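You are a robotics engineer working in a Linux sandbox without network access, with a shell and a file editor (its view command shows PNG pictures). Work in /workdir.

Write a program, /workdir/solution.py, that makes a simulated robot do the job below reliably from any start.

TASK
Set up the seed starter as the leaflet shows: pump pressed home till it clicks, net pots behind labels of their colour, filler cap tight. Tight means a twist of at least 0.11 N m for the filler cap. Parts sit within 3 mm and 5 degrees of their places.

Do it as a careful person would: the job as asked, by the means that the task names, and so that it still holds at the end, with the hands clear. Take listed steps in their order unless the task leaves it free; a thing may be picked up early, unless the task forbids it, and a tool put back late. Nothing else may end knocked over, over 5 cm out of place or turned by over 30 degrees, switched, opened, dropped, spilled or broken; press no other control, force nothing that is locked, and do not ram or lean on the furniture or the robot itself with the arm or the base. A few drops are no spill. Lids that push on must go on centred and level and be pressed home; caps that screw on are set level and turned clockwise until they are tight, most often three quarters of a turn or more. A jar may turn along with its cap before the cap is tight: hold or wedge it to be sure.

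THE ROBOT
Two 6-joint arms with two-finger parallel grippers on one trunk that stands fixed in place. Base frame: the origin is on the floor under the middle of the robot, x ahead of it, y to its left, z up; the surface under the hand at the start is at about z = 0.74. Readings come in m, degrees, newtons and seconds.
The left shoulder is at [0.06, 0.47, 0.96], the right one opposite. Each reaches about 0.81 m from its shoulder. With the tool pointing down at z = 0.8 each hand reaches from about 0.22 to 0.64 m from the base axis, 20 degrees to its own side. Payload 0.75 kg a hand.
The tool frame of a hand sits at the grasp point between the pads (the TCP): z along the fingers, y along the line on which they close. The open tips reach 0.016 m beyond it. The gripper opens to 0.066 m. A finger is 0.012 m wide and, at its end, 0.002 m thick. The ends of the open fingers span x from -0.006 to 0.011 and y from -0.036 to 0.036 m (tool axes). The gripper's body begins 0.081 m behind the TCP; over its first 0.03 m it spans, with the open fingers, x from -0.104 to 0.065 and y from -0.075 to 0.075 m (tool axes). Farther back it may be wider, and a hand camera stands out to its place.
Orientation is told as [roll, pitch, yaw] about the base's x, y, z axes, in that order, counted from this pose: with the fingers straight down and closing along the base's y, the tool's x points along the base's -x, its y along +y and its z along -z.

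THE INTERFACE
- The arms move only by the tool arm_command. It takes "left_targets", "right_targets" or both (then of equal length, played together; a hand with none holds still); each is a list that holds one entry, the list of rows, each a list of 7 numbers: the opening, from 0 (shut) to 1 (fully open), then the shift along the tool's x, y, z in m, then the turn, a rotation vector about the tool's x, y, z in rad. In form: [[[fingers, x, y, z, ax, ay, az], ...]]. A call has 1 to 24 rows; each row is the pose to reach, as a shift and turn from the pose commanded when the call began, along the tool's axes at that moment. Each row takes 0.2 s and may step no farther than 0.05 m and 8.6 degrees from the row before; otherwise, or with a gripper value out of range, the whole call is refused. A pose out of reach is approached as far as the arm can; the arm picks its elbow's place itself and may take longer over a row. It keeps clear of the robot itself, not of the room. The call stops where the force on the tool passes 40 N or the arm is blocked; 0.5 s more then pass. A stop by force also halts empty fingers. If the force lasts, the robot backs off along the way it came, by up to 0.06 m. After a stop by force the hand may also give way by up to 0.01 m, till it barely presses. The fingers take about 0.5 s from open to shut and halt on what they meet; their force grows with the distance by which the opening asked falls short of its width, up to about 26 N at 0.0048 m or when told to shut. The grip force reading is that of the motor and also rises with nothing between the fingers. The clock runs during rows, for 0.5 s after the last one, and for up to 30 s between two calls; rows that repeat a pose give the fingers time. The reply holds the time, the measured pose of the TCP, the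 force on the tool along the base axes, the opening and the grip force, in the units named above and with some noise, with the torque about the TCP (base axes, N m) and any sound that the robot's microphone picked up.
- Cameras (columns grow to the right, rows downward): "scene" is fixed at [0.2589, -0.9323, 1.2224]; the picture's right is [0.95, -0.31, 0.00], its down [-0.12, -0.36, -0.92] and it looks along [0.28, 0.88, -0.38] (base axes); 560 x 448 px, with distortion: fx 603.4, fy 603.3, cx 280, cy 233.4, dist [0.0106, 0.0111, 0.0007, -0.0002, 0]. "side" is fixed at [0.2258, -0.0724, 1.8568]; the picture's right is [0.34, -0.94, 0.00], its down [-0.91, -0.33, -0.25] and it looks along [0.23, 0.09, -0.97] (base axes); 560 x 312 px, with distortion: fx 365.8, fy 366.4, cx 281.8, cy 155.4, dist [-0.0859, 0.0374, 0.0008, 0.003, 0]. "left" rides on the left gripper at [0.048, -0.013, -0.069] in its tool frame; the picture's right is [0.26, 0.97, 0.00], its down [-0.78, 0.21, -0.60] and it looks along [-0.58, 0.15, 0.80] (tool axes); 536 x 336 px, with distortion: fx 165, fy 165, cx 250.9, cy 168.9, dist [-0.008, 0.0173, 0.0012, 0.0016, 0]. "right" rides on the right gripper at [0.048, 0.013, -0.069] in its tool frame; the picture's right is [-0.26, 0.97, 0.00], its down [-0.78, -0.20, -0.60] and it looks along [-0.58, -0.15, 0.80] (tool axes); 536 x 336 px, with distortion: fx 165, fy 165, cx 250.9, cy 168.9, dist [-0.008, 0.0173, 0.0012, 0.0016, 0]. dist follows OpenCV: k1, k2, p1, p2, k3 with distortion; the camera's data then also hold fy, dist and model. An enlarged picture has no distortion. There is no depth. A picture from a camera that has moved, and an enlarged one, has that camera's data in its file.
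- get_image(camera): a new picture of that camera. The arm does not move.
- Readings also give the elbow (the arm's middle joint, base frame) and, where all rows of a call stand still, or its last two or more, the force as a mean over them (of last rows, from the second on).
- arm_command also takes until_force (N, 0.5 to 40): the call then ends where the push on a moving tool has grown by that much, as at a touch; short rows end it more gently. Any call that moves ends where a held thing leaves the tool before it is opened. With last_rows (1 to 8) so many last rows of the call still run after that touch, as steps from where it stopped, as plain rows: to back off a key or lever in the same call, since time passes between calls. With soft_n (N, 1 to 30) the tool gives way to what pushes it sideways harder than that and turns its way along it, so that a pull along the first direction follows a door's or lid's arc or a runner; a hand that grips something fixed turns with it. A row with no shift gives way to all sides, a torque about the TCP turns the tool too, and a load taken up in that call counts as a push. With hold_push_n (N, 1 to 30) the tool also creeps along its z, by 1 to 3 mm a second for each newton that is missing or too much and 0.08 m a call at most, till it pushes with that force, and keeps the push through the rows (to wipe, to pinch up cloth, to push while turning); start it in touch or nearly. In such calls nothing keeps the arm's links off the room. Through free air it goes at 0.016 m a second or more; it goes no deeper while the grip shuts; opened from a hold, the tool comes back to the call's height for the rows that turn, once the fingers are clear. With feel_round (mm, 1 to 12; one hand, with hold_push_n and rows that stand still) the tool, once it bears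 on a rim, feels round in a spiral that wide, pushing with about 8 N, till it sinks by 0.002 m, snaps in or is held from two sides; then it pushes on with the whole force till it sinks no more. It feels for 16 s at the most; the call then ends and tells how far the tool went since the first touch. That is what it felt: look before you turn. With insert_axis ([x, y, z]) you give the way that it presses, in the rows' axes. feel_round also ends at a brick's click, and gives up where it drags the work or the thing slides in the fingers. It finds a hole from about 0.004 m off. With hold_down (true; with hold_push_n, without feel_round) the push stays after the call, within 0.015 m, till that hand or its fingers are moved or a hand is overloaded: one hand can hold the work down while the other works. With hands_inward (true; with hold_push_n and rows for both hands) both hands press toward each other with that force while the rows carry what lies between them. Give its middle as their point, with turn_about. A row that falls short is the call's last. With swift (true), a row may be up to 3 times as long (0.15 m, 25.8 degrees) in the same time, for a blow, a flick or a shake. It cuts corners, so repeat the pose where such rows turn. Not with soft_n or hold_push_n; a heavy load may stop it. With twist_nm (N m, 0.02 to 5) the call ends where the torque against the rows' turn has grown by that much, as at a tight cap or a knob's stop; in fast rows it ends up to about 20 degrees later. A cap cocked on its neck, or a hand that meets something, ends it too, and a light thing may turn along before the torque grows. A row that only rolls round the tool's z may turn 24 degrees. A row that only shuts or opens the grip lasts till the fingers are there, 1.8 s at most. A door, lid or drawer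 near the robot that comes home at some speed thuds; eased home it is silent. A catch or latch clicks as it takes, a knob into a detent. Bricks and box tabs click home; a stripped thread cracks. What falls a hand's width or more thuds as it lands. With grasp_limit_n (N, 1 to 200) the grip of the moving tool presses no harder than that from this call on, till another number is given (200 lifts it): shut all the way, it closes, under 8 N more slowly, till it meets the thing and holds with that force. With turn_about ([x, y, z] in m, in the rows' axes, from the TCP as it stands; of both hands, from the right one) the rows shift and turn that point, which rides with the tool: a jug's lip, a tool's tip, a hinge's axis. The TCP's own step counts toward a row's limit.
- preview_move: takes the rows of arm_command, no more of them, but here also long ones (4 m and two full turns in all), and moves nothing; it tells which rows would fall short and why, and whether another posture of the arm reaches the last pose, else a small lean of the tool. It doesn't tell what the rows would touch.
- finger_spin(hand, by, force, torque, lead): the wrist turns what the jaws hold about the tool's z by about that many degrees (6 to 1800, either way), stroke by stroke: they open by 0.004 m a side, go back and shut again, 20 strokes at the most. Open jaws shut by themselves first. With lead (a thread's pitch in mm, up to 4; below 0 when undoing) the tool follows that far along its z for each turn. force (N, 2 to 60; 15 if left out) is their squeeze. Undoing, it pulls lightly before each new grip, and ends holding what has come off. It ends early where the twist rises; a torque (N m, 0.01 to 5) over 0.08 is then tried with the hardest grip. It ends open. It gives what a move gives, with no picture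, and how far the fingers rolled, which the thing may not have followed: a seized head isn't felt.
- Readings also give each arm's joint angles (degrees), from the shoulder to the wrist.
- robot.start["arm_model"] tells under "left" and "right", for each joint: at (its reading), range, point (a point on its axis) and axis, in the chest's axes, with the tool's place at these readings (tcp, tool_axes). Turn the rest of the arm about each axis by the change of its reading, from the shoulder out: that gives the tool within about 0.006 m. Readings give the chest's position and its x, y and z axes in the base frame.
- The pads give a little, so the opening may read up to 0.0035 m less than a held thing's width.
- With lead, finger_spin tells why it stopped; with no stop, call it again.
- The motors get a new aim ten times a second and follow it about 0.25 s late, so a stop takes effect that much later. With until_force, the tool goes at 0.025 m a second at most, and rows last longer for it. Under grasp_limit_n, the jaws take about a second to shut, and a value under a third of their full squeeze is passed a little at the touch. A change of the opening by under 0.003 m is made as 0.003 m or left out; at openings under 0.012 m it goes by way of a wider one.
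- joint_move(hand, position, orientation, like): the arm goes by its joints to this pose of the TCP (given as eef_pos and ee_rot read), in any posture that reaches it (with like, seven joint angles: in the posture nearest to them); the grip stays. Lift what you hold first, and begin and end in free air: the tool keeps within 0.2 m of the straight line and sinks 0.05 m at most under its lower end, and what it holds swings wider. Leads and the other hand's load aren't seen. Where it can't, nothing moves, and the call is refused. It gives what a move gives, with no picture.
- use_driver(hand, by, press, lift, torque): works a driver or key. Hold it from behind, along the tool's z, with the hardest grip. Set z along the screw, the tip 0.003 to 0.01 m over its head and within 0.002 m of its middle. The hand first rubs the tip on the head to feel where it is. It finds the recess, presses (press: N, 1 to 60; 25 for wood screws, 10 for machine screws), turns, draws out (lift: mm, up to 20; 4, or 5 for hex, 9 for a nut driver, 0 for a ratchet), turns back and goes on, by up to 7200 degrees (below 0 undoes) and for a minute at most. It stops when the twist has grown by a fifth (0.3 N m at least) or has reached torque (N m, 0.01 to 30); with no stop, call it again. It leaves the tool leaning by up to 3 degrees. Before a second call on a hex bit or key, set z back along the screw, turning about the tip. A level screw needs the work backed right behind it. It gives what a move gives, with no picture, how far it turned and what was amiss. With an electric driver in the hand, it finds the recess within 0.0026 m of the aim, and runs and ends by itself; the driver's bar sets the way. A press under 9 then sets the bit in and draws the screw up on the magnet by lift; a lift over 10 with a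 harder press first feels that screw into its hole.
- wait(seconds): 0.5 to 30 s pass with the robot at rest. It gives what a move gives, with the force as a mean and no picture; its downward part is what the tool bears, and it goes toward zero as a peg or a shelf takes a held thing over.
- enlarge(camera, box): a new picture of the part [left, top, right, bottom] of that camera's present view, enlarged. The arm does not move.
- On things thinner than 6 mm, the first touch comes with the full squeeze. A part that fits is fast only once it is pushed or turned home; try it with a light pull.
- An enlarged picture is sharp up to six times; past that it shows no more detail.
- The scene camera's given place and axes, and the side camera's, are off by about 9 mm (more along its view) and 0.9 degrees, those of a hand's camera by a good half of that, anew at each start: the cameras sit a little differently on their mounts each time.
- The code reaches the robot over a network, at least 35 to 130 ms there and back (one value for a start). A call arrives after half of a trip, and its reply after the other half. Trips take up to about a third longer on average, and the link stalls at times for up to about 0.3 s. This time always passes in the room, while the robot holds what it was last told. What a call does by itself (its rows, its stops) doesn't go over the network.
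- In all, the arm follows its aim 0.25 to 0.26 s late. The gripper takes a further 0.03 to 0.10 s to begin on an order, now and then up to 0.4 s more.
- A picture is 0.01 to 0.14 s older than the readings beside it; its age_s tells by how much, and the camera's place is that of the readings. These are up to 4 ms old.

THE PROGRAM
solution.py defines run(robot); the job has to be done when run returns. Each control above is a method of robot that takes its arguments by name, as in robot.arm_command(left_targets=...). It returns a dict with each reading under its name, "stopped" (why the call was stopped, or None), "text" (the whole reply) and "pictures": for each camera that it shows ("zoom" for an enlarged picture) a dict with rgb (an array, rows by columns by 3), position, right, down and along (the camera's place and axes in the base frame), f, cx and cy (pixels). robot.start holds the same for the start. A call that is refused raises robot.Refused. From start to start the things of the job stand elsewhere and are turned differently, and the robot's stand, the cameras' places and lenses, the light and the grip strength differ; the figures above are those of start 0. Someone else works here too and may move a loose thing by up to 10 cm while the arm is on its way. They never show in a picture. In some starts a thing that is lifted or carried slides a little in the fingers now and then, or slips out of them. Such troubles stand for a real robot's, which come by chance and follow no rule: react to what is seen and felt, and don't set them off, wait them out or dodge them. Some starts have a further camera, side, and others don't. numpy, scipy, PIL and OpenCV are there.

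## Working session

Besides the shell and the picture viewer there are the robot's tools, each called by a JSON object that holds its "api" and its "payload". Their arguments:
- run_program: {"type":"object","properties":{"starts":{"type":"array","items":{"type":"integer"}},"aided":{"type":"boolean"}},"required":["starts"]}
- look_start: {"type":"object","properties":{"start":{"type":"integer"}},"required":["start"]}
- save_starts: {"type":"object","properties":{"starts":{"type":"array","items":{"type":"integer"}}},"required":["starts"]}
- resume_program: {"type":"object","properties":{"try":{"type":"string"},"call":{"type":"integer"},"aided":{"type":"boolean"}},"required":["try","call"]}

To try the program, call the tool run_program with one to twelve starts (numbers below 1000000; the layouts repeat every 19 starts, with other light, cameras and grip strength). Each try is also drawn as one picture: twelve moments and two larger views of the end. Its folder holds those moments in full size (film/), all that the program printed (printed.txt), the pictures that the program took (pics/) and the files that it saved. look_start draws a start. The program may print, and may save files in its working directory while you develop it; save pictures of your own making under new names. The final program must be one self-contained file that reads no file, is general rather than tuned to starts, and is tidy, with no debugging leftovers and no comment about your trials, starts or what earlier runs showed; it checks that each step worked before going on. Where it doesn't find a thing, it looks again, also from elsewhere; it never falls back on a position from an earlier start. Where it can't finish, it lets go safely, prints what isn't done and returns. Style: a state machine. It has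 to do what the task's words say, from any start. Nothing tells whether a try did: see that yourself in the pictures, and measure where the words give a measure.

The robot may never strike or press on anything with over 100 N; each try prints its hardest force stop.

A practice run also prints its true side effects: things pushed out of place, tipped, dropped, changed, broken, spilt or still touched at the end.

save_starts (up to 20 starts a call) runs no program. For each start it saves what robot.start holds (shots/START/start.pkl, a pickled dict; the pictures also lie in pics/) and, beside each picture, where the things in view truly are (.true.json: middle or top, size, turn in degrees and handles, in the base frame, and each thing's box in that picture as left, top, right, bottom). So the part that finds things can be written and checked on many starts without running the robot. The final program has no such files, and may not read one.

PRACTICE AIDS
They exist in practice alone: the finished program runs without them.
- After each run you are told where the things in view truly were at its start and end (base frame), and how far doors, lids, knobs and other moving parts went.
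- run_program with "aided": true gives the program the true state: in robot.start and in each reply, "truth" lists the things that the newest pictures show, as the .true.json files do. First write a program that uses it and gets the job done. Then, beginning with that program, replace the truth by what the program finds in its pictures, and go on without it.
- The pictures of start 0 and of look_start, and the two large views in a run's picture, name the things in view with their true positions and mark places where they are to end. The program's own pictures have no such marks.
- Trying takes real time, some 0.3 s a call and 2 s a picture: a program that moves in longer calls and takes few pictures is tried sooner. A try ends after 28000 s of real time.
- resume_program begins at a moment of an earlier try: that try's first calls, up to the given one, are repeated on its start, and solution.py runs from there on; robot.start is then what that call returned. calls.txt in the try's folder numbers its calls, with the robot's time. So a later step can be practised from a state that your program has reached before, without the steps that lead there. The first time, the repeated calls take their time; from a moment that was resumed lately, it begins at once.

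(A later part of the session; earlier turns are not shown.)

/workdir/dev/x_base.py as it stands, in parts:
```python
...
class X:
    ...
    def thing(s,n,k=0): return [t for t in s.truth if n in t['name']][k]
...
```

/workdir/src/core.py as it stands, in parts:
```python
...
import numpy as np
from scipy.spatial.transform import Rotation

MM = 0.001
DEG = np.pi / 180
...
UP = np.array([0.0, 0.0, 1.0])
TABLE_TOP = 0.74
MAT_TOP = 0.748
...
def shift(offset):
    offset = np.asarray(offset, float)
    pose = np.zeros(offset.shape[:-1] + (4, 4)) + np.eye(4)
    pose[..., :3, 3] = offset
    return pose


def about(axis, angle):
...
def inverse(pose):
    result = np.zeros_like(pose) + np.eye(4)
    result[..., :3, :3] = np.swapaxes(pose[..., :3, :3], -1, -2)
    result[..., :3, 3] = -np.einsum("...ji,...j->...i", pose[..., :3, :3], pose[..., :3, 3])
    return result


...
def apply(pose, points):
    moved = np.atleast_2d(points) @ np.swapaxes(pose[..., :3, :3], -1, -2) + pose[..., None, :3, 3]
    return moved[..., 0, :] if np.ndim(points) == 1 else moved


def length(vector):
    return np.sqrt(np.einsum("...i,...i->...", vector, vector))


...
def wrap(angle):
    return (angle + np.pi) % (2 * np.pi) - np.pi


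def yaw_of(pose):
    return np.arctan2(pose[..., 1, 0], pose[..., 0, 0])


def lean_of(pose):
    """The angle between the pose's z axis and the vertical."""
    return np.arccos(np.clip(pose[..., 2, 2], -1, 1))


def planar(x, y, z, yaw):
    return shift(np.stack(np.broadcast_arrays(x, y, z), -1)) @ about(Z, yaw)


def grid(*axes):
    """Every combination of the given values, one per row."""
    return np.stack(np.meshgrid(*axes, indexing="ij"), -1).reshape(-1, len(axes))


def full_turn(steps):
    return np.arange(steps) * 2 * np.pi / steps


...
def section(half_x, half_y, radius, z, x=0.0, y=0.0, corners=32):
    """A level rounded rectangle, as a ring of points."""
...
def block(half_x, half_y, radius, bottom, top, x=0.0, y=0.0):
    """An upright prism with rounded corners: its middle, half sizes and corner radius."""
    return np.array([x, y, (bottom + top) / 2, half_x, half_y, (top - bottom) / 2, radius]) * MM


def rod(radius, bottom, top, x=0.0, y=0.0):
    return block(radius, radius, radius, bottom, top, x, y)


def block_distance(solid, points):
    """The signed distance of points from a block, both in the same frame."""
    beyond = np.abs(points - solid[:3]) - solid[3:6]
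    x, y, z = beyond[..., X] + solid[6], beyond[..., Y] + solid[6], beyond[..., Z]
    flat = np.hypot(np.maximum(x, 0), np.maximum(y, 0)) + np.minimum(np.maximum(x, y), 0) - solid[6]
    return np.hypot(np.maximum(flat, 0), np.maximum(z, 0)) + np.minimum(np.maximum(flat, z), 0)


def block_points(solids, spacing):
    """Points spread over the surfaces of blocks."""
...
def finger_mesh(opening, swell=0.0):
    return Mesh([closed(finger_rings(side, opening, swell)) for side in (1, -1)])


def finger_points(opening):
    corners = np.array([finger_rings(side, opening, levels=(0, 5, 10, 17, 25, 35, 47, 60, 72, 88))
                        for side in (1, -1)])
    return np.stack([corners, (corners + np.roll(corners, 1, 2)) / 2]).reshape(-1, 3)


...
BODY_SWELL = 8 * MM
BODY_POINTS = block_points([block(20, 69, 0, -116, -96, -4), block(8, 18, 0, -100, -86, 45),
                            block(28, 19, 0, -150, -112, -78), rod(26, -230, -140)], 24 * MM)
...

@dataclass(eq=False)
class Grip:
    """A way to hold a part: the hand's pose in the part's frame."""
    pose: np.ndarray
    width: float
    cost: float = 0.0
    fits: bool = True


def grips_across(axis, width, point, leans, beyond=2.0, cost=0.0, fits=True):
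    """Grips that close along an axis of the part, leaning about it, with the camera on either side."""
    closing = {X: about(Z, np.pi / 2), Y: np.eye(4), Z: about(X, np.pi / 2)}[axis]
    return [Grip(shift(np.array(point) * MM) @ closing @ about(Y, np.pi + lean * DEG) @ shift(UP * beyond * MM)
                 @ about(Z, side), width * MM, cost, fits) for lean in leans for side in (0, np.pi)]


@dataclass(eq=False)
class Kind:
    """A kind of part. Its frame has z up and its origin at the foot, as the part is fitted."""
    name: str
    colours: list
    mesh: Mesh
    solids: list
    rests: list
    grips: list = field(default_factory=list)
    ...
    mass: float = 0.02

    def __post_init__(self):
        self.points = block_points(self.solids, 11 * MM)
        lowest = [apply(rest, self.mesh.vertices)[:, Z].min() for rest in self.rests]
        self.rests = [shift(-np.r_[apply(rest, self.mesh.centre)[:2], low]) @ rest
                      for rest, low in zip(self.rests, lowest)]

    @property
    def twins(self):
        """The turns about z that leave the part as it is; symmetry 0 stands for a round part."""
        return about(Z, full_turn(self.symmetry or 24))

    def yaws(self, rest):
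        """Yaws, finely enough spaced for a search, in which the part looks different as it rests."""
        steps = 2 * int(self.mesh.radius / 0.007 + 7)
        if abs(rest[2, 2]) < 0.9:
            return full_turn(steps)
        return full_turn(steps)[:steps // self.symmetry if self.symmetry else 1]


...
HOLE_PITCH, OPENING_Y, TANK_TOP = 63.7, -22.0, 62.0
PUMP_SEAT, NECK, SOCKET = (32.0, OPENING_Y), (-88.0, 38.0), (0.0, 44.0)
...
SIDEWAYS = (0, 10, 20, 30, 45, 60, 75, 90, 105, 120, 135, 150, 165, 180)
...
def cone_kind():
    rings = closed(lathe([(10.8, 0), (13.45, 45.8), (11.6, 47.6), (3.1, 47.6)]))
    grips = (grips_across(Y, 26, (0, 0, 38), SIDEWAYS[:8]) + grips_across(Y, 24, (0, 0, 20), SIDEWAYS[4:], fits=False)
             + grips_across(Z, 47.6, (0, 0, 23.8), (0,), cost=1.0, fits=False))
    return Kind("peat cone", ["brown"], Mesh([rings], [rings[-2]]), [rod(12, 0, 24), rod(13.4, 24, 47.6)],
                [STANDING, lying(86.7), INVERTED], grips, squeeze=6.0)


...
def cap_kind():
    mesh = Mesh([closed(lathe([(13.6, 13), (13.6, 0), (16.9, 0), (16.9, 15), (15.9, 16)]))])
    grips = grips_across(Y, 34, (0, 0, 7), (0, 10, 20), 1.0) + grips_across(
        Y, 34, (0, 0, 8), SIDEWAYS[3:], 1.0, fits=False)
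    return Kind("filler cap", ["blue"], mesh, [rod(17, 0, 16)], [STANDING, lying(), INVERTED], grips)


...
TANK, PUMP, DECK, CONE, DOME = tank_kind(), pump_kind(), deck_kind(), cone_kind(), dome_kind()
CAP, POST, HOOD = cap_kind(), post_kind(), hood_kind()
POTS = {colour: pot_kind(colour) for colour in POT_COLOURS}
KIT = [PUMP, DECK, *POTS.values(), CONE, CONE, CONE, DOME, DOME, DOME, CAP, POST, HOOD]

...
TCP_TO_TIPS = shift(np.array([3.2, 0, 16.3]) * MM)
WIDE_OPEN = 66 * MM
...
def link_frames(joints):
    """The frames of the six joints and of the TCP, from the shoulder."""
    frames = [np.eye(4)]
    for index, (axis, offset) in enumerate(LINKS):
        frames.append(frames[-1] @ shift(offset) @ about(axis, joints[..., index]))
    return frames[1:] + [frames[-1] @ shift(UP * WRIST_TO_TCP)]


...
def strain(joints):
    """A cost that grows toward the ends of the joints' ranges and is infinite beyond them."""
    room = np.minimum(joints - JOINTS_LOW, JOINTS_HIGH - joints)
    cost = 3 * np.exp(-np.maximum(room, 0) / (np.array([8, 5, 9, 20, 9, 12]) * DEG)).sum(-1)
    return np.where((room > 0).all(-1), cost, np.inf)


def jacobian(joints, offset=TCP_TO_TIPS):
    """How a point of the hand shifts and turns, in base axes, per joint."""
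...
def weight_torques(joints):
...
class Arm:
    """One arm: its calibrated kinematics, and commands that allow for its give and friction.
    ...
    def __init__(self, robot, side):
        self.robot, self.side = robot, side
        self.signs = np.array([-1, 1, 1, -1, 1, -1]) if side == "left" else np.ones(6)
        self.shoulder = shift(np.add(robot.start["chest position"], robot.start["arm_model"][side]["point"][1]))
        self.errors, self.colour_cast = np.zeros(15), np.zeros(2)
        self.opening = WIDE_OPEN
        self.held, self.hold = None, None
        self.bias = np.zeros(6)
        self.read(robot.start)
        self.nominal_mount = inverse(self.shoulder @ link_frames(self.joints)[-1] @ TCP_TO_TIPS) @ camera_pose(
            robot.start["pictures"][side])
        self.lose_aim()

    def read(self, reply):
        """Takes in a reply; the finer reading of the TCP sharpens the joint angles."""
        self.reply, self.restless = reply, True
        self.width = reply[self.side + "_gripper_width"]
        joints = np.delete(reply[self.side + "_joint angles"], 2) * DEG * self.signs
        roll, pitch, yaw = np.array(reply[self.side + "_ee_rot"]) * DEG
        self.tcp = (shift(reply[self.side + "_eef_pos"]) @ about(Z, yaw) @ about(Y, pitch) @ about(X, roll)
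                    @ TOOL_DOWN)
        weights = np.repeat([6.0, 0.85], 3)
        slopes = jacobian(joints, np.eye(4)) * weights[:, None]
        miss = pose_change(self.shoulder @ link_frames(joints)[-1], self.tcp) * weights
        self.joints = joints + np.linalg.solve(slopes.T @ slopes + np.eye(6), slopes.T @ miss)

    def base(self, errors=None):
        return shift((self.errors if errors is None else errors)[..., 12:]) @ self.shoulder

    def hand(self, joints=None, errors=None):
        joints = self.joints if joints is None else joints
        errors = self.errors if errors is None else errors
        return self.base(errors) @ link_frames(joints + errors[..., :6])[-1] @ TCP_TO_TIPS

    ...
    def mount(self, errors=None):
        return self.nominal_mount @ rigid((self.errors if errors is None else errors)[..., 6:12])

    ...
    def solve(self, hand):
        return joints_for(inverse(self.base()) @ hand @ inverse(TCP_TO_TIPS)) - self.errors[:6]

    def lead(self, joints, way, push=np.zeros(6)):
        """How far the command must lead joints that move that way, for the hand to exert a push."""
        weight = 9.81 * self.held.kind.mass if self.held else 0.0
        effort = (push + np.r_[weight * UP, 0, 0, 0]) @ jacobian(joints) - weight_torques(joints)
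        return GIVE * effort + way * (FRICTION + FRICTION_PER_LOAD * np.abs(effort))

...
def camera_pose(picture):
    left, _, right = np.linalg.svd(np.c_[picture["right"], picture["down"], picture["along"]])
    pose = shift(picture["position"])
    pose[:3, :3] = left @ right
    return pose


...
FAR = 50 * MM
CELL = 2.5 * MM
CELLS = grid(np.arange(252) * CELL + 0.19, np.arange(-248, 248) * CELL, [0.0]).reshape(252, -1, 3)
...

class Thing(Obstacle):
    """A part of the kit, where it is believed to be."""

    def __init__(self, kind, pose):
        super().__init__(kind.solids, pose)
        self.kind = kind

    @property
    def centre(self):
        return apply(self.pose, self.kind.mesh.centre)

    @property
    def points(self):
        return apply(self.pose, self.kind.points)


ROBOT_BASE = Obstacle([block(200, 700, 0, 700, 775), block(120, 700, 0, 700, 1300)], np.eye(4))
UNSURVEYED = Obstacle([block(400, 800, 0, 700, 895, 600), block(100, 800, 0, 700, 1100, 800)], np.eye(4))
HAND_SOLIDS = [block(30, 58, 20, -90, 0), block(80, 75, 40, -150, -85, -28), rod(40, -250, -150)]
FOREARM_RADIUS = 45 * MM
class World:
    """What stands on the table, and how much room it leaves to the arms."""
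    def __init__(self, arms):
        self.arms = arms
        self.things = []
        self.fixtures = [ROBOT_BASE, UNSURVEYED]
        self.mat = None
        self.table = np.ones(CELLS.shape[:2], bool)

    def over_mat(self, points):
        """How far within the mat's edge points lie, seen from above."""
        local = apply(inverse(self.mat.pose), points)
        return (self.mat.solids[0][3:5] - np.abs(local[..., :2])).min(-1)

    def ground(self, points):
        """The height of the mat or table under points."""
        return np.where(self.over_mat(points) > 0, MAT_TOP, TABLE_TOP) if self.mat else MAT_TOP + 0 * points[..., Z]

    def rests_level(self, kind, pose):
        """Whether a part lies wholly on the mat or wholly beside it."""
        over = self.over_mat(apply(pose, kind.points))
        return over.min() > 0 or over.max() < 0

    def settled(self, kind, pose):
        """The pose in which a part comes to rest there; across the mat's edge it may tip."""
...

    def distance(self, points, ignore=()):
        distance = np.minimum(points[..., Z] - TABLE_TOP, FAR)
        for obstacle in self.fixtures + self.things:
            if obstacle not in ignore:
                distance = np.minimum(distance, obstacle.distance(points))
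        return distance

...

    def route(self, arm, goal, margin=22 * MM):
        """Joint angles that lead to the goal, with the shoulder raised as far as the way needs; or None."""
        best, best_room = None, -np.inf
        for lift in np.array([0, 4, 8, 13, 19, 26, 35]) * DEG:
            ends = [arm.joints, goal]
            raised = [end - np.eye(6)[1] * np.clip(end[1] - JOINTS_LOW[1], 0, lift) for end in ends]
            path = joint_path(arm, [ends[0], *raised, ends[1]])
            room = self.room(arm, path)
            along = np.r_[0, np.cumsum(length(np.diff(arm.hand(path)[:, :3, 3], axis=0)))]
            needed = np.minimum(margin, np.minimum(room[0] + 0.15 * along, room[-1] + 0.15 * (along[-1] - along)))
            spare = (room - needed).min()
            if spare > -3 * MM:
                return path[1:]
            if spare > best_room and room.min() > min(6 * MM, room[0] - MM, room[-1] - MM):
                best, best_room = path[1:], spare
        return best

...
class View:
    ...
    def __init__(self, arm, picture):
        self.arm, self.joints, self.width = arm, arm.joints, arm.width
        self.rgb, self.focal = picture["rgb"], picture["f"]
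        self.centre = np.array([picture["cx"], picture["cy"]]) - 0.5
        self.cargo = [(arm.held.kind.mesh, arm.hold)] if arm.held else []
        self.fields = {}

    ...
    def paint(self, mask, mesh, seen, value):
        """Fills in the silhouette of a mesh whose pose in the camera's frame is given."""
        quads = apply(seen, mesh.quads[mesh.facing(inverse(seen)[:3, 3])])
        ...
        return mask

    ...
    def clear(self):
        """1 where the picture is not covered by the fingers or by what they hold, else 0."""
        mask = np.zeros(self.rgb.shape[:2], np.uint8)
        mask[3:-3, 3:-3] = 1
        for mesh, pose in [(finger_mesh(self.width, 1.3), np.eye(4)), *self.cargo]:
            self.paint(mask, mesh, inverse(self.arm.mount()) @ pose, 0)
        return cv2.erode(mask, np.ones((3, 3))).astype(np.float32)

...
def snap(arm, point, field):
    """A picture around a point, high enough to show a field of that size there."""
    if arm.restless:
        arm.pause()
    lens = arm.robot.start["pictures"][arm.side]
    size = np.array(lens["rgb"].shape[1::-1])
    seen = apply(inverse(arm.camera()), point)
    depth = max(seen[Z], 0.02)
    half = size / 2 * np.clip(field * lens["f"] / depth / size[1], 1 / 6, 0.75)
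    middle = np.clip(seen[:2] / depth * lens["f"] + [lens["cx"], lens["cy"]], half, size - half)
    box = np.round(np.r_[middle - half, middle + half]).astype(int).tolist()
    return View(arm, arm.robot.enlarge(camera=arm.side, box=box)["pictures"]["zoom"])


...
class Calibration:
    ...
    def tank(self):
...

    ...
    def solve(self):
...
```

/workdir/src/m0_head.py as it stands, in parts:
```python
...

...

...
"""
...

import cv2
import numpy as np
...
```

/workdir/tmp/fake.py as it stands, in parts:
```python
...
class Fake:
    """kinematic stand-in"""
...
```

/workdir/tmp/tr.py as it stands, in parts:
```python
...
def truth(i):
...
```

View /workdir/start0/pics/000_side.png

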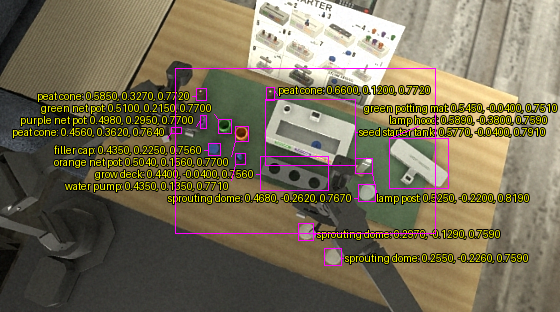

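View /workdir/start0/pics/000_scene.png

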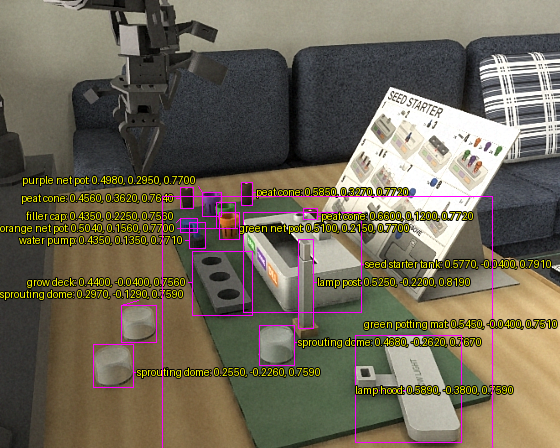

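```bash
cd /workdir && python3 - <<'EOF'
import re
p='src/m5_world.py';s=open(p).read()
a=s.index('@dataclass(eq=False)\nclass Obstacle');b=s.index('class Thing(')
s=s[:a]+'''@dataclass(eq=False)
class Obstacle:
    solids: list
    pose: np.ndarray

    def distance(self, points):
        """The signed distance of points from the obstacle, but no more than FAR."""
        local = apply(inverse(self.pose), points)
        solids = np.array(self.solids)
        low, high = (solids[:, :3] - solids[:, 3:6]).min(0) - FAR, (solids[:, :3] + solids[:, 3:6]).max(0) + FAR
        near = ((local > low) & (local < high)).all(-1)
        distance = np.full(near.shape, FAR)
        if near.any():
            distance[near] = np.minimum(np.min([block_distance(solid, local[near]) for solid in solids], 0), FAR)
        return distance


'''+s[b:]
s=s.replace('''ROBOT_BASE = Obstacle(''','''TABLE = Obstacle([block(400, 900, 0, 500, TABLE_TOP / MM, 600)], np.eye(4))
ROBOT_BASE = Obstacle(''')
s=s.replace('self.fixtures = [ROBOT_BASE, UNSURVEYED]','self.fixtures = [TABLE, ROBOT_BASE, UNSURVEYED]')
s=s.replace('''        over = self.over_mat(apply(pose, kind.points))
        return over.min() > 0 or over.max() < 0''','''        over = self.over_mat(apply(pose, kind.points))
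        return (over.min(-1) > margin) | (over.max(-1) < -margin)''').replace('def rests_level(self, kind, pose):','def rests_level(self, kind, pose, margin=0.0):')
a=s.index('    def distance(self, points, ignore');b=s.index('    def route(')
s=s[:a]+'''    def obstacles(self, ignore=()):
        limbs = [limb for arm in self.arms if arm not in ignore
                 for limb in (Obstacle(HAND_SOLIDS, arm.hand()), Obstacle([rod(45, 0, 300)], arm.forearm()))]
        return [obstacle for obstacle in self.fixtures + self.things + limbs if obstacle not in ignore]

    def rooms(self, arm, joints, opening=None, ignore=()):
        """Per obstacle and set of joints, the distance from the arm; with its load, unless an opening is given."""
        own = [finger_points(max(arm.width, arm.opening) if opening is None else opening), BODY_POINTS]
        if arm.held and opening is None:
            own.append(apply(arm.hold, arm.held.kind.points))
        forearm = apply(arm.forearm(joints), np.outer([0.2, 0.25, 0.3], UP))
        points = np.concatenate([forearm, apply(arm.hand(joints), np.vstack(own))], -2)
        swell = np.zeros(points.shape[-2])
        swell[:3], swell[3 + len(own[0]):][:len(BODY_POINTS)] = FOREARM_RADIUS, BODY_SWELL
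        distances = [obstacle.distance(points) for obstacle in self.obstacles((*ignore, arm, arm.held))]
        return np.array([np.where(distance < FAR, distance - swell, FAR).min(-1) for distance in distances])

    def room(self, arm, joints, opening=None, ignore=()):
        return self.rooms(arm, joints, opening, ignore).min(0)

'''+s[b:]
open(p,'w').write(s)

p='src/m6_views.py';s=open(p).read()
s=s.replace("        self.cargo = [(arm.held.kind.mesh, arm.hold)] if arm.held else []\n","")
s=s.replace('''"""1 where the picture is not covered by the fingers or by what they hold, else 0."""''','''"""1 where the picture is not covered by the fingers, else 0."""''')
s=s.replace('''        for mesh, pose in [(finger_mesh(self.width, 1.3), np.eye(4)), *self.cargo]:
            self.paint(mask, mesh, inverse(self.arm.mount()) @ pose, 0)
''','''        self.paint(mask, finger_mesh(self.width, 1.3), inverse(self.arm.mount()), 0)
''')
s=s.replace('''    lens = arm.robot.start["pictures"][arm.side]
    size = np.array(lens["rgb"].shape[1::-1])
''','''    size, focal, centre = arm.lens
''').replace('field * lens["f"] / depth','field * focal / depth').replace('depth * lens["f"] + [lens["cx"], lens["cy"]]','depth * focal + centre')
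open(p,'w').write(s)

p='src/m4_arm.py';s=open(p).read()
s=s.replace('''        self.nominal_mount = inverse(self.shoulder @ link_frames(self.joints)[-1] @ TCP_TO_TIPS) @ camera_pose(
            robot.start["pictures"][side])
''','''        picture = robot.start["pictures"][side]
        self.nominal_mount = inverse(self.hand()) @ camera_pose(picture)
        self.lens = np.array(picture["rgb"].shape[1::-1]), picture["f"], np.array([picture["cx"], picture["cy"]])
''')
s=s.replace('''slopes.T @ miss)

    def base''','''slopes.T @ miss)
        if self.held:
            self.held.pose = self.hand() @ self.hold

    def base''')
s=s.replace('''effort = (push + np.r_[weight * UP, 0, 0, 0]) @ jacobian(joints) - weight_torques(joints)''','''effort = np.einsum("...i,...ij->...j", push + np.r_[weight * UP, 0, 0, 0], jacobian(joints))
        effort -= weight_torques(joints)''')
open(p,'w').write(s)

p='src/m3_kinds.py';s=open(p).read()
s=s.replace('''                      for rest, low in zip(self.rests, lowest)]
''','''                      for rest, low in zip(self.rests, lowest)]
        self.grips = [grip for grip in self.grips if self.suits(grip)]

    def suits(self, grip):
        """Whether the hand meets the part only with its fingertips."""
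        points = apply(grip.pose, np.vstack([finger_points(grip.width), BODY_POINTS]))
        distance = np.min([block_distance(solid, points) for solid in self.solids], 0)
        return distance.min() > -1.6 * MM and distance[-len(BODY_POINTS):].min() > BODY_SWELL + 5 * MM
''')
open(p,'w').write(s)
EOF
cat > src/m9_planning.py <<'EOF'
# ------------------------------------------------------------------------------ planning

STANDOFF = 55 * MM
LEAST_ROOM = 1.5 * MM
REGRASP_COST = 9.0
WORK_SPOTS = [(0.38, 0.27), (0.38, -0.27), (0.42, 0.0)]


@dataclass(eq=False)
class Berth:
    """A pose in which a part is picked up or put down.

    The part is free once it has risen by `rise`; the fingers open by `play` on each side.
    `toll` is the cost of leaving the part here for good, and `snug` marks its place in the kit.
    """
    pose: np.ndarray
    rise: float = 25 * MM
    play: float = 8 * MM
    toll: float = np.inf
    snug: bool = False
    cost: float = 0.0

    def opening(self, grip):
        return min(grip.width + 2 * self.play, WIDE_OPEN)


@dataclass(eq=False)
class Move:
    """The next thing to do with a part: an arm picks it up, or puts it down, with the part in this pose."""
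    arm: Arm
    grip: Grip
    berth: Berth
    pose: np.ndarray
    cost: float


def reach_cost(arm, hands):
    """What it costs to hold the hand in each pose, leaving aside what is in its way."""
    return strain(arm.solve(hands)) + 1.2 * (np.pi - lean_of(hands)) ** 2


def access_cost(world, arm, thing, berth, grip, hands):
    """What it costs to reach each pose of the hand, with the ways to it and away from it."""
    ways = [hands @ shift(-UP * STANDOFF * part) for part in (0, 0.3, 0.6, 1)]
    joints = arm.solve(np.array(ways + [shift(UP * berth.rise * part) @ hands for part in (0.5, 1)]))
    cost = reach_cost(arm, hands) - strain(joints[0]).clip(0, 99) + strain(joints).max(0)
    cost[np.ptp(joints, axis=0).max(-1) > 40 * DEG] = np.inf
    usable = np.isfinite(cost)
    if usable.any():
        rooms = world.rooms(arm, joints[:, usable], berth.opening(grip), (thing, *world.arms)).min(1)
        cost[usable] += np.where(rooms > LEAST_ROOM, 5 * np.exp(-rooms / (4 * MM)), np.inf).sum(0)
    return cost


def plan_move(world, thing, berths):
    """The first move of the cheapest way to take a part from the first berth to one where it may stay.

    The way may lead over other berths, to change the grip or the hand. Costs are first reckoned
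    without obstacles, and made exact wherever the cheapest way passes. None if there is no way.
    """
    kind, holder = thing.kind, world.holder(thing)
    grips = kind.grips + ([holder.grasp] if holder else [])
    poses = np.array([berth.pose for berth in berths])[:, None] @ kind.twins
    hands = poses[:, None] @ np.array([grip.pose for grip in grips])[:, None]
    lowest = (hands[..., Z, :3] @ HAND_CORNERS.T).min(-1) + hands[..., Z, 3]
    extra = np.array([[berth.cost + (grip.cost if grip.fits or not berth.snug else np.inf) for grip in grips]
                      for berth in berths])[..., None]
    costs = np.stack([np.where(lowest > TABLE_TOP, reach_cost(arm, hands) + extra, np.inf) for arm in world.arms], 1)
    exact = np.zeros(costs.shape[:3], bool)
    if holder:
        costs[0], exact[0] = np.inf, True
        costs[0, world.arms.index(holder), -1] = 0
    while True:
        total, way = cheapest_way(costs.min(-1), np.array([berth.toll for berth in berths]), bool(holder))
        if not np.isfinite(total):
            return None
        unchecked = [step for step in way if not exact[step]]
        if not unchecked:
            berth, arm, grip = step = way[1 if holder else 0]
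            return Move(world.arms[arm], grips[grip], berths[berth], poses[berth, costs[step].argmin()], total)
        for berth, arm, grip in unchecked:
            exact[berth, arm, grip] = True
            costs[berth, arm, grip] = extra[berth, grip] + access_cost(
                world, world.arms[arm], thing, berths[berth], grips[grip], hands[berth, grip])


def cheapest_way(costs, tolls, held):
    """The least total cost over up to four carries, and the (berth, arm, grip) of each pick and put."""
    puts = costs.reshape(len(costs), -1).copy()
    picks = costs.copy()
    picks[1:, :, -1] += np.inf if held else 0
    picks, puts[0] = picks.reshape(puts.shape), np.inf
    reached, ways = np.r_[0, np.full(len(costs) - 1, np.inf)], [[]] * len(costs)
    best = np.inf, []
    for _ in range(4):
        lifted = reached[:, None] + picks
        source, carried = lifted.argmin(0), lifted.min(0) + puts
        ways = [ways[source[hold]] + [(source[hold], hold), (berth, hold)] for berth, hold in enumerate(carried.argmin(1))]
        reached = carried.min(1)
        if (reached + tolls).min() < best[0]:
            best = (reached + tolls).min(), ways[(reached + tolls).argmin()]
        reached = reached + REGRASP_COST
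    return best[0], [(berth, *divmod(hold, costs.shape[2])) for berth, hold in best[1]]


def free_berths(world, thing, keep_clear=(), toll=np.inf):
    """Level places with room around them where a part can be put down, for each way in which it can rest."""
    kind, floor = thing.kind, CELLS[::2, ::2] + (MAT_TOP + 6 * MM) * UP
    obstacles = world.obstacles((thing, TABLE, world.mat, *world.arms)) + list(keep_clear)
    room = np.min([obstacle.distance(floor) for obstacle in obstacles], 0) * world.table[::2, ::2]
    spots = floor[6:-20:4, 40:-40:4].reshape(-1, 3)
    spots[:, Z] = world.ground(spots)
    berths = []
    for rest in kind.rests:
        turns = full_turn(12) if abs(rest[Z, Z]) < 0.9 else full_turn(12)[:12 // kind.symmetry if kind.symmetry else 1]
        for pose in about(Z, turns) @ rest:
            poses = shift(spots) @ pose
            cells = np.round((apply(poses, kind.points) - floor[0, 0])[..., :2] / (2 * CELL)).astype(int)
            clear = room[tuple(np.moveaxis(cells.clip(0, np.subtract(room.shape, 1)), -1, 0))].min(1)
            costs = np.where((clear > 10 * MM) & world.rests_level(kind, poses, 6 * MM), 5 * np.exp(-clear / 0.015), np.inf)
            for home in WORK_SPOTS:
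                ranks = costs + 10 * length(spots[:, :2] - home)
                for _ in range(1 if len(turns) > 6 else 3):
                    best = ranks.argmin()
                    if np.isfinite(ranks[best]):
                        berths.append(Berth(poses[best], toll=toll + 4 * (rest[Z, Z] < 0.9), cost=costs[best]))
                    ranks[length(spots - spots[best]) < 50 * MM] = np.inf
    return berths


def tank_goal(world, tank):
    """Where both hands reach the tank from above: level, in the middle and square to the robot."""
    across = np.c_[CELLS[:, 0, X], np.zeros((len(CELLS), 2))]
    edge = across[np.argmax(world.over_mat(across) > 0), X]
    x = min(0.31, edge - 82 * MM) if edge > 0.365 else max(0.31, edge + 72 * MM)
    return planar(x, 0, world.ground(np.array([x, 0, 0])), np.copysign(np.pi / 2, yaw_of(tank.pose)))


def plan_tank_way(world, tank):
    """Poses along which the tank can slide to its goal, and the parts that stand in the way; or None."""
    goal = tank_goal(world, tank)
    outline = np.vstack([section(125, 64, 10, 10), block_points([block(120, 60, 0, 10, 10)], 15 * MM)])
    obstacles = world.obstacles((tank, TABLE, world.mat, *world.arms))
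    loose = np.array([obstacle in world.things and obstacle.kind is not POST for obstacle in obstacles])
    progress = np.linspace(0, 1, 41)
    best, least = None, np.inf
    for bend, aside, begin, span in grid([0, -0.03, 0.03, -0.06, 0.06], [0, -0.015, 0.015], [0.1, 0.25, 0.45], [0.3, 0.5]):
        places = tank.pose[:3, 3] + np.outer(progress, goal[:3, 3] + [0, aside, 0] - tank.pose[:3, 3])
        places[:, Y] += bend * np.sin(np.pi * progress)
        yaws = yaw_of(tank.pose) + wrap(yaw_of(goal) - yaw_of(tank.pose)) * np.clip((progress - begin) / span, 0, 1)
        way = planar(places[:, X], places[:, Y], world.ground(places), yaws)
        rooms = np.array([obstacle.distance(apply(way, outline)).min(1) for obstacle in obstacles])
        grazed = rooms.min(1) < np.minimum(18 * MM, rooms[:, 0] - 3 * MM)
        cost = (np.where(grazed, np.where(loose, 1, np.inf), 0.3 * np.exp(-rooms.min(1) / 0.02)).sum()
                + 10 * abs(bend) + 25 * abs(aside) + 0.3 * begin - 0.2 * span)
        if cost < least:
            best, least = (way, [obstacle for obstacle, hit in zip(obstacles, grazed) if hit]), cost
    return best


def plan_pull(world, tank, way):
    """The arm and grip that take the tank farthest along its way, and the number of poses that they reach."""
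    options, berth = [], Berth(tank.pose, rise=0.0)
    for arm in world.arms:
        for grip in TANK.grips:
            hands = way @ grip.pose
            first = access_cost(world, arm, tank, berth, grip, hands[:1])[0]
            if np.isfinite(first):
                joints = arm.solve(hands)
                costs = np.maximum(reach_cost(arm, hands), strain(arm.solve(hands @ shift(-UP * STANDOFF))))
                fine = (costs < 6) & (world.room(arm, joints, grip.width, (tank, *world.arms)) > 8 * MM)
                fine[1:] &= np.abs(np.diff(joints, axis=0)).max(1) < 15 * DEG
                count = np.append(fine, False).argmin()
                if count > 4:
                    cost = first + costs[:count].mean() + grip.cost + 15 * (1 - count / len(way)) + 4 * (count < len(way))
                    options.append((Move(arm, grip, berth, tank.pose, cost), count))
    return min(options, key=lambda option: option[0].cost, default=None)
EOF
python3 - <<'EOF'
p='/workdir/src/m2_shapes.py';s=open(p).read()
s=s.rstrip('\n')+'''
HAND_CORNERS = np.vstack([finger_points(0.0), finger_points(20 * MM), BODY_POINTS])
HAND_CORNERS = HAND_CORNERS[ConvexHull(HAND_CORNERS).vertices]
'''
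open(p,'w').write(s)
p='/workdir/src/m0_head.py';s=open(p).read()
s=s.replace("from scipy.spatial.transform","from scipy.spatial import ConvexHull\nfrom scipy.spatial.transform")
open(p,'w').write(s)
p='/workdir/src/m5_world.py';s=open(p).read()
s=s.replace('''    def obstacles(self, ignore''','''    def holder(self, thing):
        return next((arm for arm in self.arms if arm.held is thing), None)

    def obstacles(self, ignore''')
open(p,'w').write(s)
p='/workdir/src/m4_arm.py';s=open(p).read()
s=s.replace("self.held, self.hold = None, None","self.held, self.grasp = None, None")
s=s.replace('''    def base(self, errors=None):''','''    @property
    def hold(self):
        """The pose, in the hand's frame, of the part that it holds."""
        return inverse(self.grasp.pose)

    def base(self, errors=None):''')
open(p,'w').write(s)
p='/workdir/src/m3_kinds.py';s=open(p).read()
s=s.replace('''KIT = [PUMP''','''

@dataclass(eq=False)
class Slot:
    """A part's place in the tank's frame, with the heights above it where the part enters and where it is free."""
    kind: Kind
    pose: np.ndarray
    mouth: float
    rise: float
    thing: object = None


def leaflet_slots(labels):
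    """The places of all parts in the leaflet's order, given the colours of the labels along the tank's x axis."""
    holes = [(place * HOLE_PITCH, OPENING_Y) for place in (-1, 0, 1)]
    rows = [(PUMP, PUMP_SEAT, 7, 8, 72), (DECK, (0, OPENING_Y), 55.5, 6.5, 28),
            *[(POTS[colour], hole, 40, 32, 58) for colour, hole in zip(labels, holes)],
            *[(CONE, hole, 43, 41, 60) for hole in holes], *[(DOME, hole, 72, 19, 45) for hole in holes],
            (CAP, NECK, 62, 10, 30), (POST, SOCKET, 62, 24, 45), (HOOD, SOCKET, 180, 24, 40)]
    return [Slot(kind, shift(np.r_[place, height] * MM), mouth * MM, rise * MM)
            for kind, place, height, mouth, rise in rows]


KIT = [PUMP''')
s=s.replace("grips = (grips_across(Y, 26, (0, 0, 38), SIDEWAYS[:8])","grips = (grips_across(Y, 26.6, (0, 0, 43), SIDEWAYS[:8], 0.0) + grips_across(Y, 26, (0, 0, 36), SIDEWAYS[:8], fits=False)\n            ")
s=s.replace("grips_across(Y, 34, (0, 0, 7), (0, 10, 20), 1.0) + grips_across(\n        Y, 34, (0, 0, 8), SIDEWAYS[3:]","grips_across(Y, 34, (0, 0, 7), (0,), 1.0) + grips_across(\n        Y, 34, (0, 0, 8), SIDEWAYS[1:]")
open(p,'w').write(s)
EOF
src/build.sh core
cat > dev/p1.py <<'EOF'
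from data import *
from core import MM,DEG
import time,fake
KIND={'seed starter tank':C.TANK,'grow deck':C.DECK,'green net pot':C.POTS['green'],'purple net pot':C.POTS['purple'],'orange net pot':C.POTS['orange'],'peat cone':C.CONE,'sprouting dome':C.DOME,'lamp post':C.POST,'lamp hood':C.HOOD,'water pump':C.PUMP,'filler cap':C.CAP}
def world(i):
    r=fake.Fake(i,C);arms=[C.Arm(r,s) for s in('left','right')];w=C.World(arms);w.fixtures.remove(C.UNSURVEYED)
    for a in arms:a.joints=np.array([0,-25,105,0,85,0])*DEG
    m=[t for t in truth(i) if 'mat' in t['name']][0];w.mat=C.Obstacle([C.block(150,390,0,700,748)],C.planar(*m['centre'][:2],0,0));w.fixtures.append(w.mat)
    w.fixtures.append(C.Obstacle([C.block(100,220,0,0,330,100)],C.shift([m['centre'][0]+.18,m['centre'][1],.74])@C.about(1,12*DEG)))
    for t in truth(i):
        if t['name'] in KIND:
            k=KIND[t['name']];rest=k.rests[1 if t['tilt']>45 else 0]
            w.things.append(C.Thing(k,w.settled(k,C.planar(*t['centre'][:2],.748,t['yaw']*DEG)@rest)))
    return w
def lean(h): return round(180-np.degrees(C.lean_of(h)))
def carry(w,th,goals,keep=()):
    s=''
    for _ in range(4):
        m=None
        for extra in([],C.free_berths(w,th,keep,0 if keep else np.inf)):
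            if goals or extra: m=C.plan_move(w,th,[C.Berth(th.pose)]+goals+extra)
            if m and m.cost<C.REGRASP_COST+3: break
        if not m: return s+'NONE'
        m.arm.held,m.arm.grasp=th,m.grip;s+='%s%d'%(m.arm.side[0],lean(m.pose@m.grip.pose))
        m2=C.plan_move(w,th,[C.Berth(th.pose)]+goals+(extra if m.cost>C.REGRASP_COST+3 or keep else []));m.arm.held=None
        s+='>%d(%.0f)'%(lean(m2.pose@m2.grip.pose),m.cost);th.pose=m2.pose
        if np.isfinite(m2.berth.toll): return s
    return s+'LOOP'
if __name__=='__main__':
  print({k.name:len(k.grips) for k in KIND.values()})
  for i in [int(a) for a in sys.argv[1:]] or range(19):
    t0=time.time();w=world(i);tank=[t for t in w.things if t.kind is C.TANK][0];out=[]
    for _ in range(8):
        r=C.plan_tank_way(w,tank)
        if r is None: out.append('NOWAY');break
        way,bl=r
        if bl: out.append('park '+bl[0].kind.name[-4:]+':'+carry(w,bl[0],[],[C.Obstacle([C.block(135,74,10,0,62)],p) for p in way[::2]]));continue
        r=C.plan_pull(w,tank,way)
        if r is None: out.append('NOPULL');break
        m,n=r;out.append('pull %s%d w%d n%d'%(m.arm.side[0],lean(tank.pose@m.grip.pose),m.grip.width*1e3,n));tank.pose=way[n-1]
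        if n==len(way):break
    done=[]
    for sl in C.leaflet_slots(C.POT_COLOURS):
        th=[t for t in w.things if t.kind is sl.kind and t not in done][0];done.append(th)
        out.append(sl.kind.name[-4:].strip()+':'+carry(w,th,[C.Berth(tank.pose@sl.pose,sl.rise,3*MM,0,True)]));th.pose=tank.pose@sl.pose
    print(i,'%.0fs'%(time.time()-t0),' '.join(out))
EOF
export OMP_NUM_THREADS=1 OPENBLAS_NUM_THREADS=1; cd dev && python3 p1.py 0 3 7
```

```text
{'tank': 52, 'deck': 32, 'green net pot': 36, 'purple net pot': 36, 'orange net pot': 36, 'peat cone': 54, 'dome': 28, 'lamp post': 150, 'lamp hood': 33, 'pump': 45, 'filler cap': 28}
0 17s park deck:r10>10(3) park dome:r10>10(0) pull r32 w18 n41 pump:l0>0(1) deck:r0>0(4) pot:l0>0(2) pot:l0>0(2) pot:l10>10(3) cone:l45>45(16)l0>0(3) cone:l0>0(3) cone:l0>0(6) dome:r20>20(2) dome:r0>0(1) dome:r0>0(1) cap:l0>0(3) post:r15>15(0) hood:r10>10(1)
3 34s park deck:l8>10(1) park dome:r10>10(1) park dome:r10>10(1) pull r32 w18 n41 pump:l15>0(24)l45>45(13)l0>0(1) deck:l0>0(3) pot:l0>0(2) pot:l0>0(2) pot:l10>10(3) cone:l30>30(14)l0>0(3) cone:l27>60(17)l0>0(3) cone:l30>30(15)r0>0(4) dome:r10>10(1) dome:r10>10(1) dome:r0>0(1) cap:l0>0(3) post:r15>15(0) hood:r10>10(18)r10>10(1)
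7 28s park deck:r3>0(1) pull l32 w18 n41 pump:l0>0(1) deck:r0>0(3) pot:l10>10(4) pot:l0>0(3) pot:l0>0(3) cone:r30>30(15)r0>0(3) cone:l20>20(14)l0>0(4) cone:l3>3(27)l27>60(16)l0>0(3) dome:r0>0(1) dome:r10>10(1) dome:r20>20(2) cap:l30>30(20)r0>0(3) post:r0>0(0) hood:r20>20(2)
```

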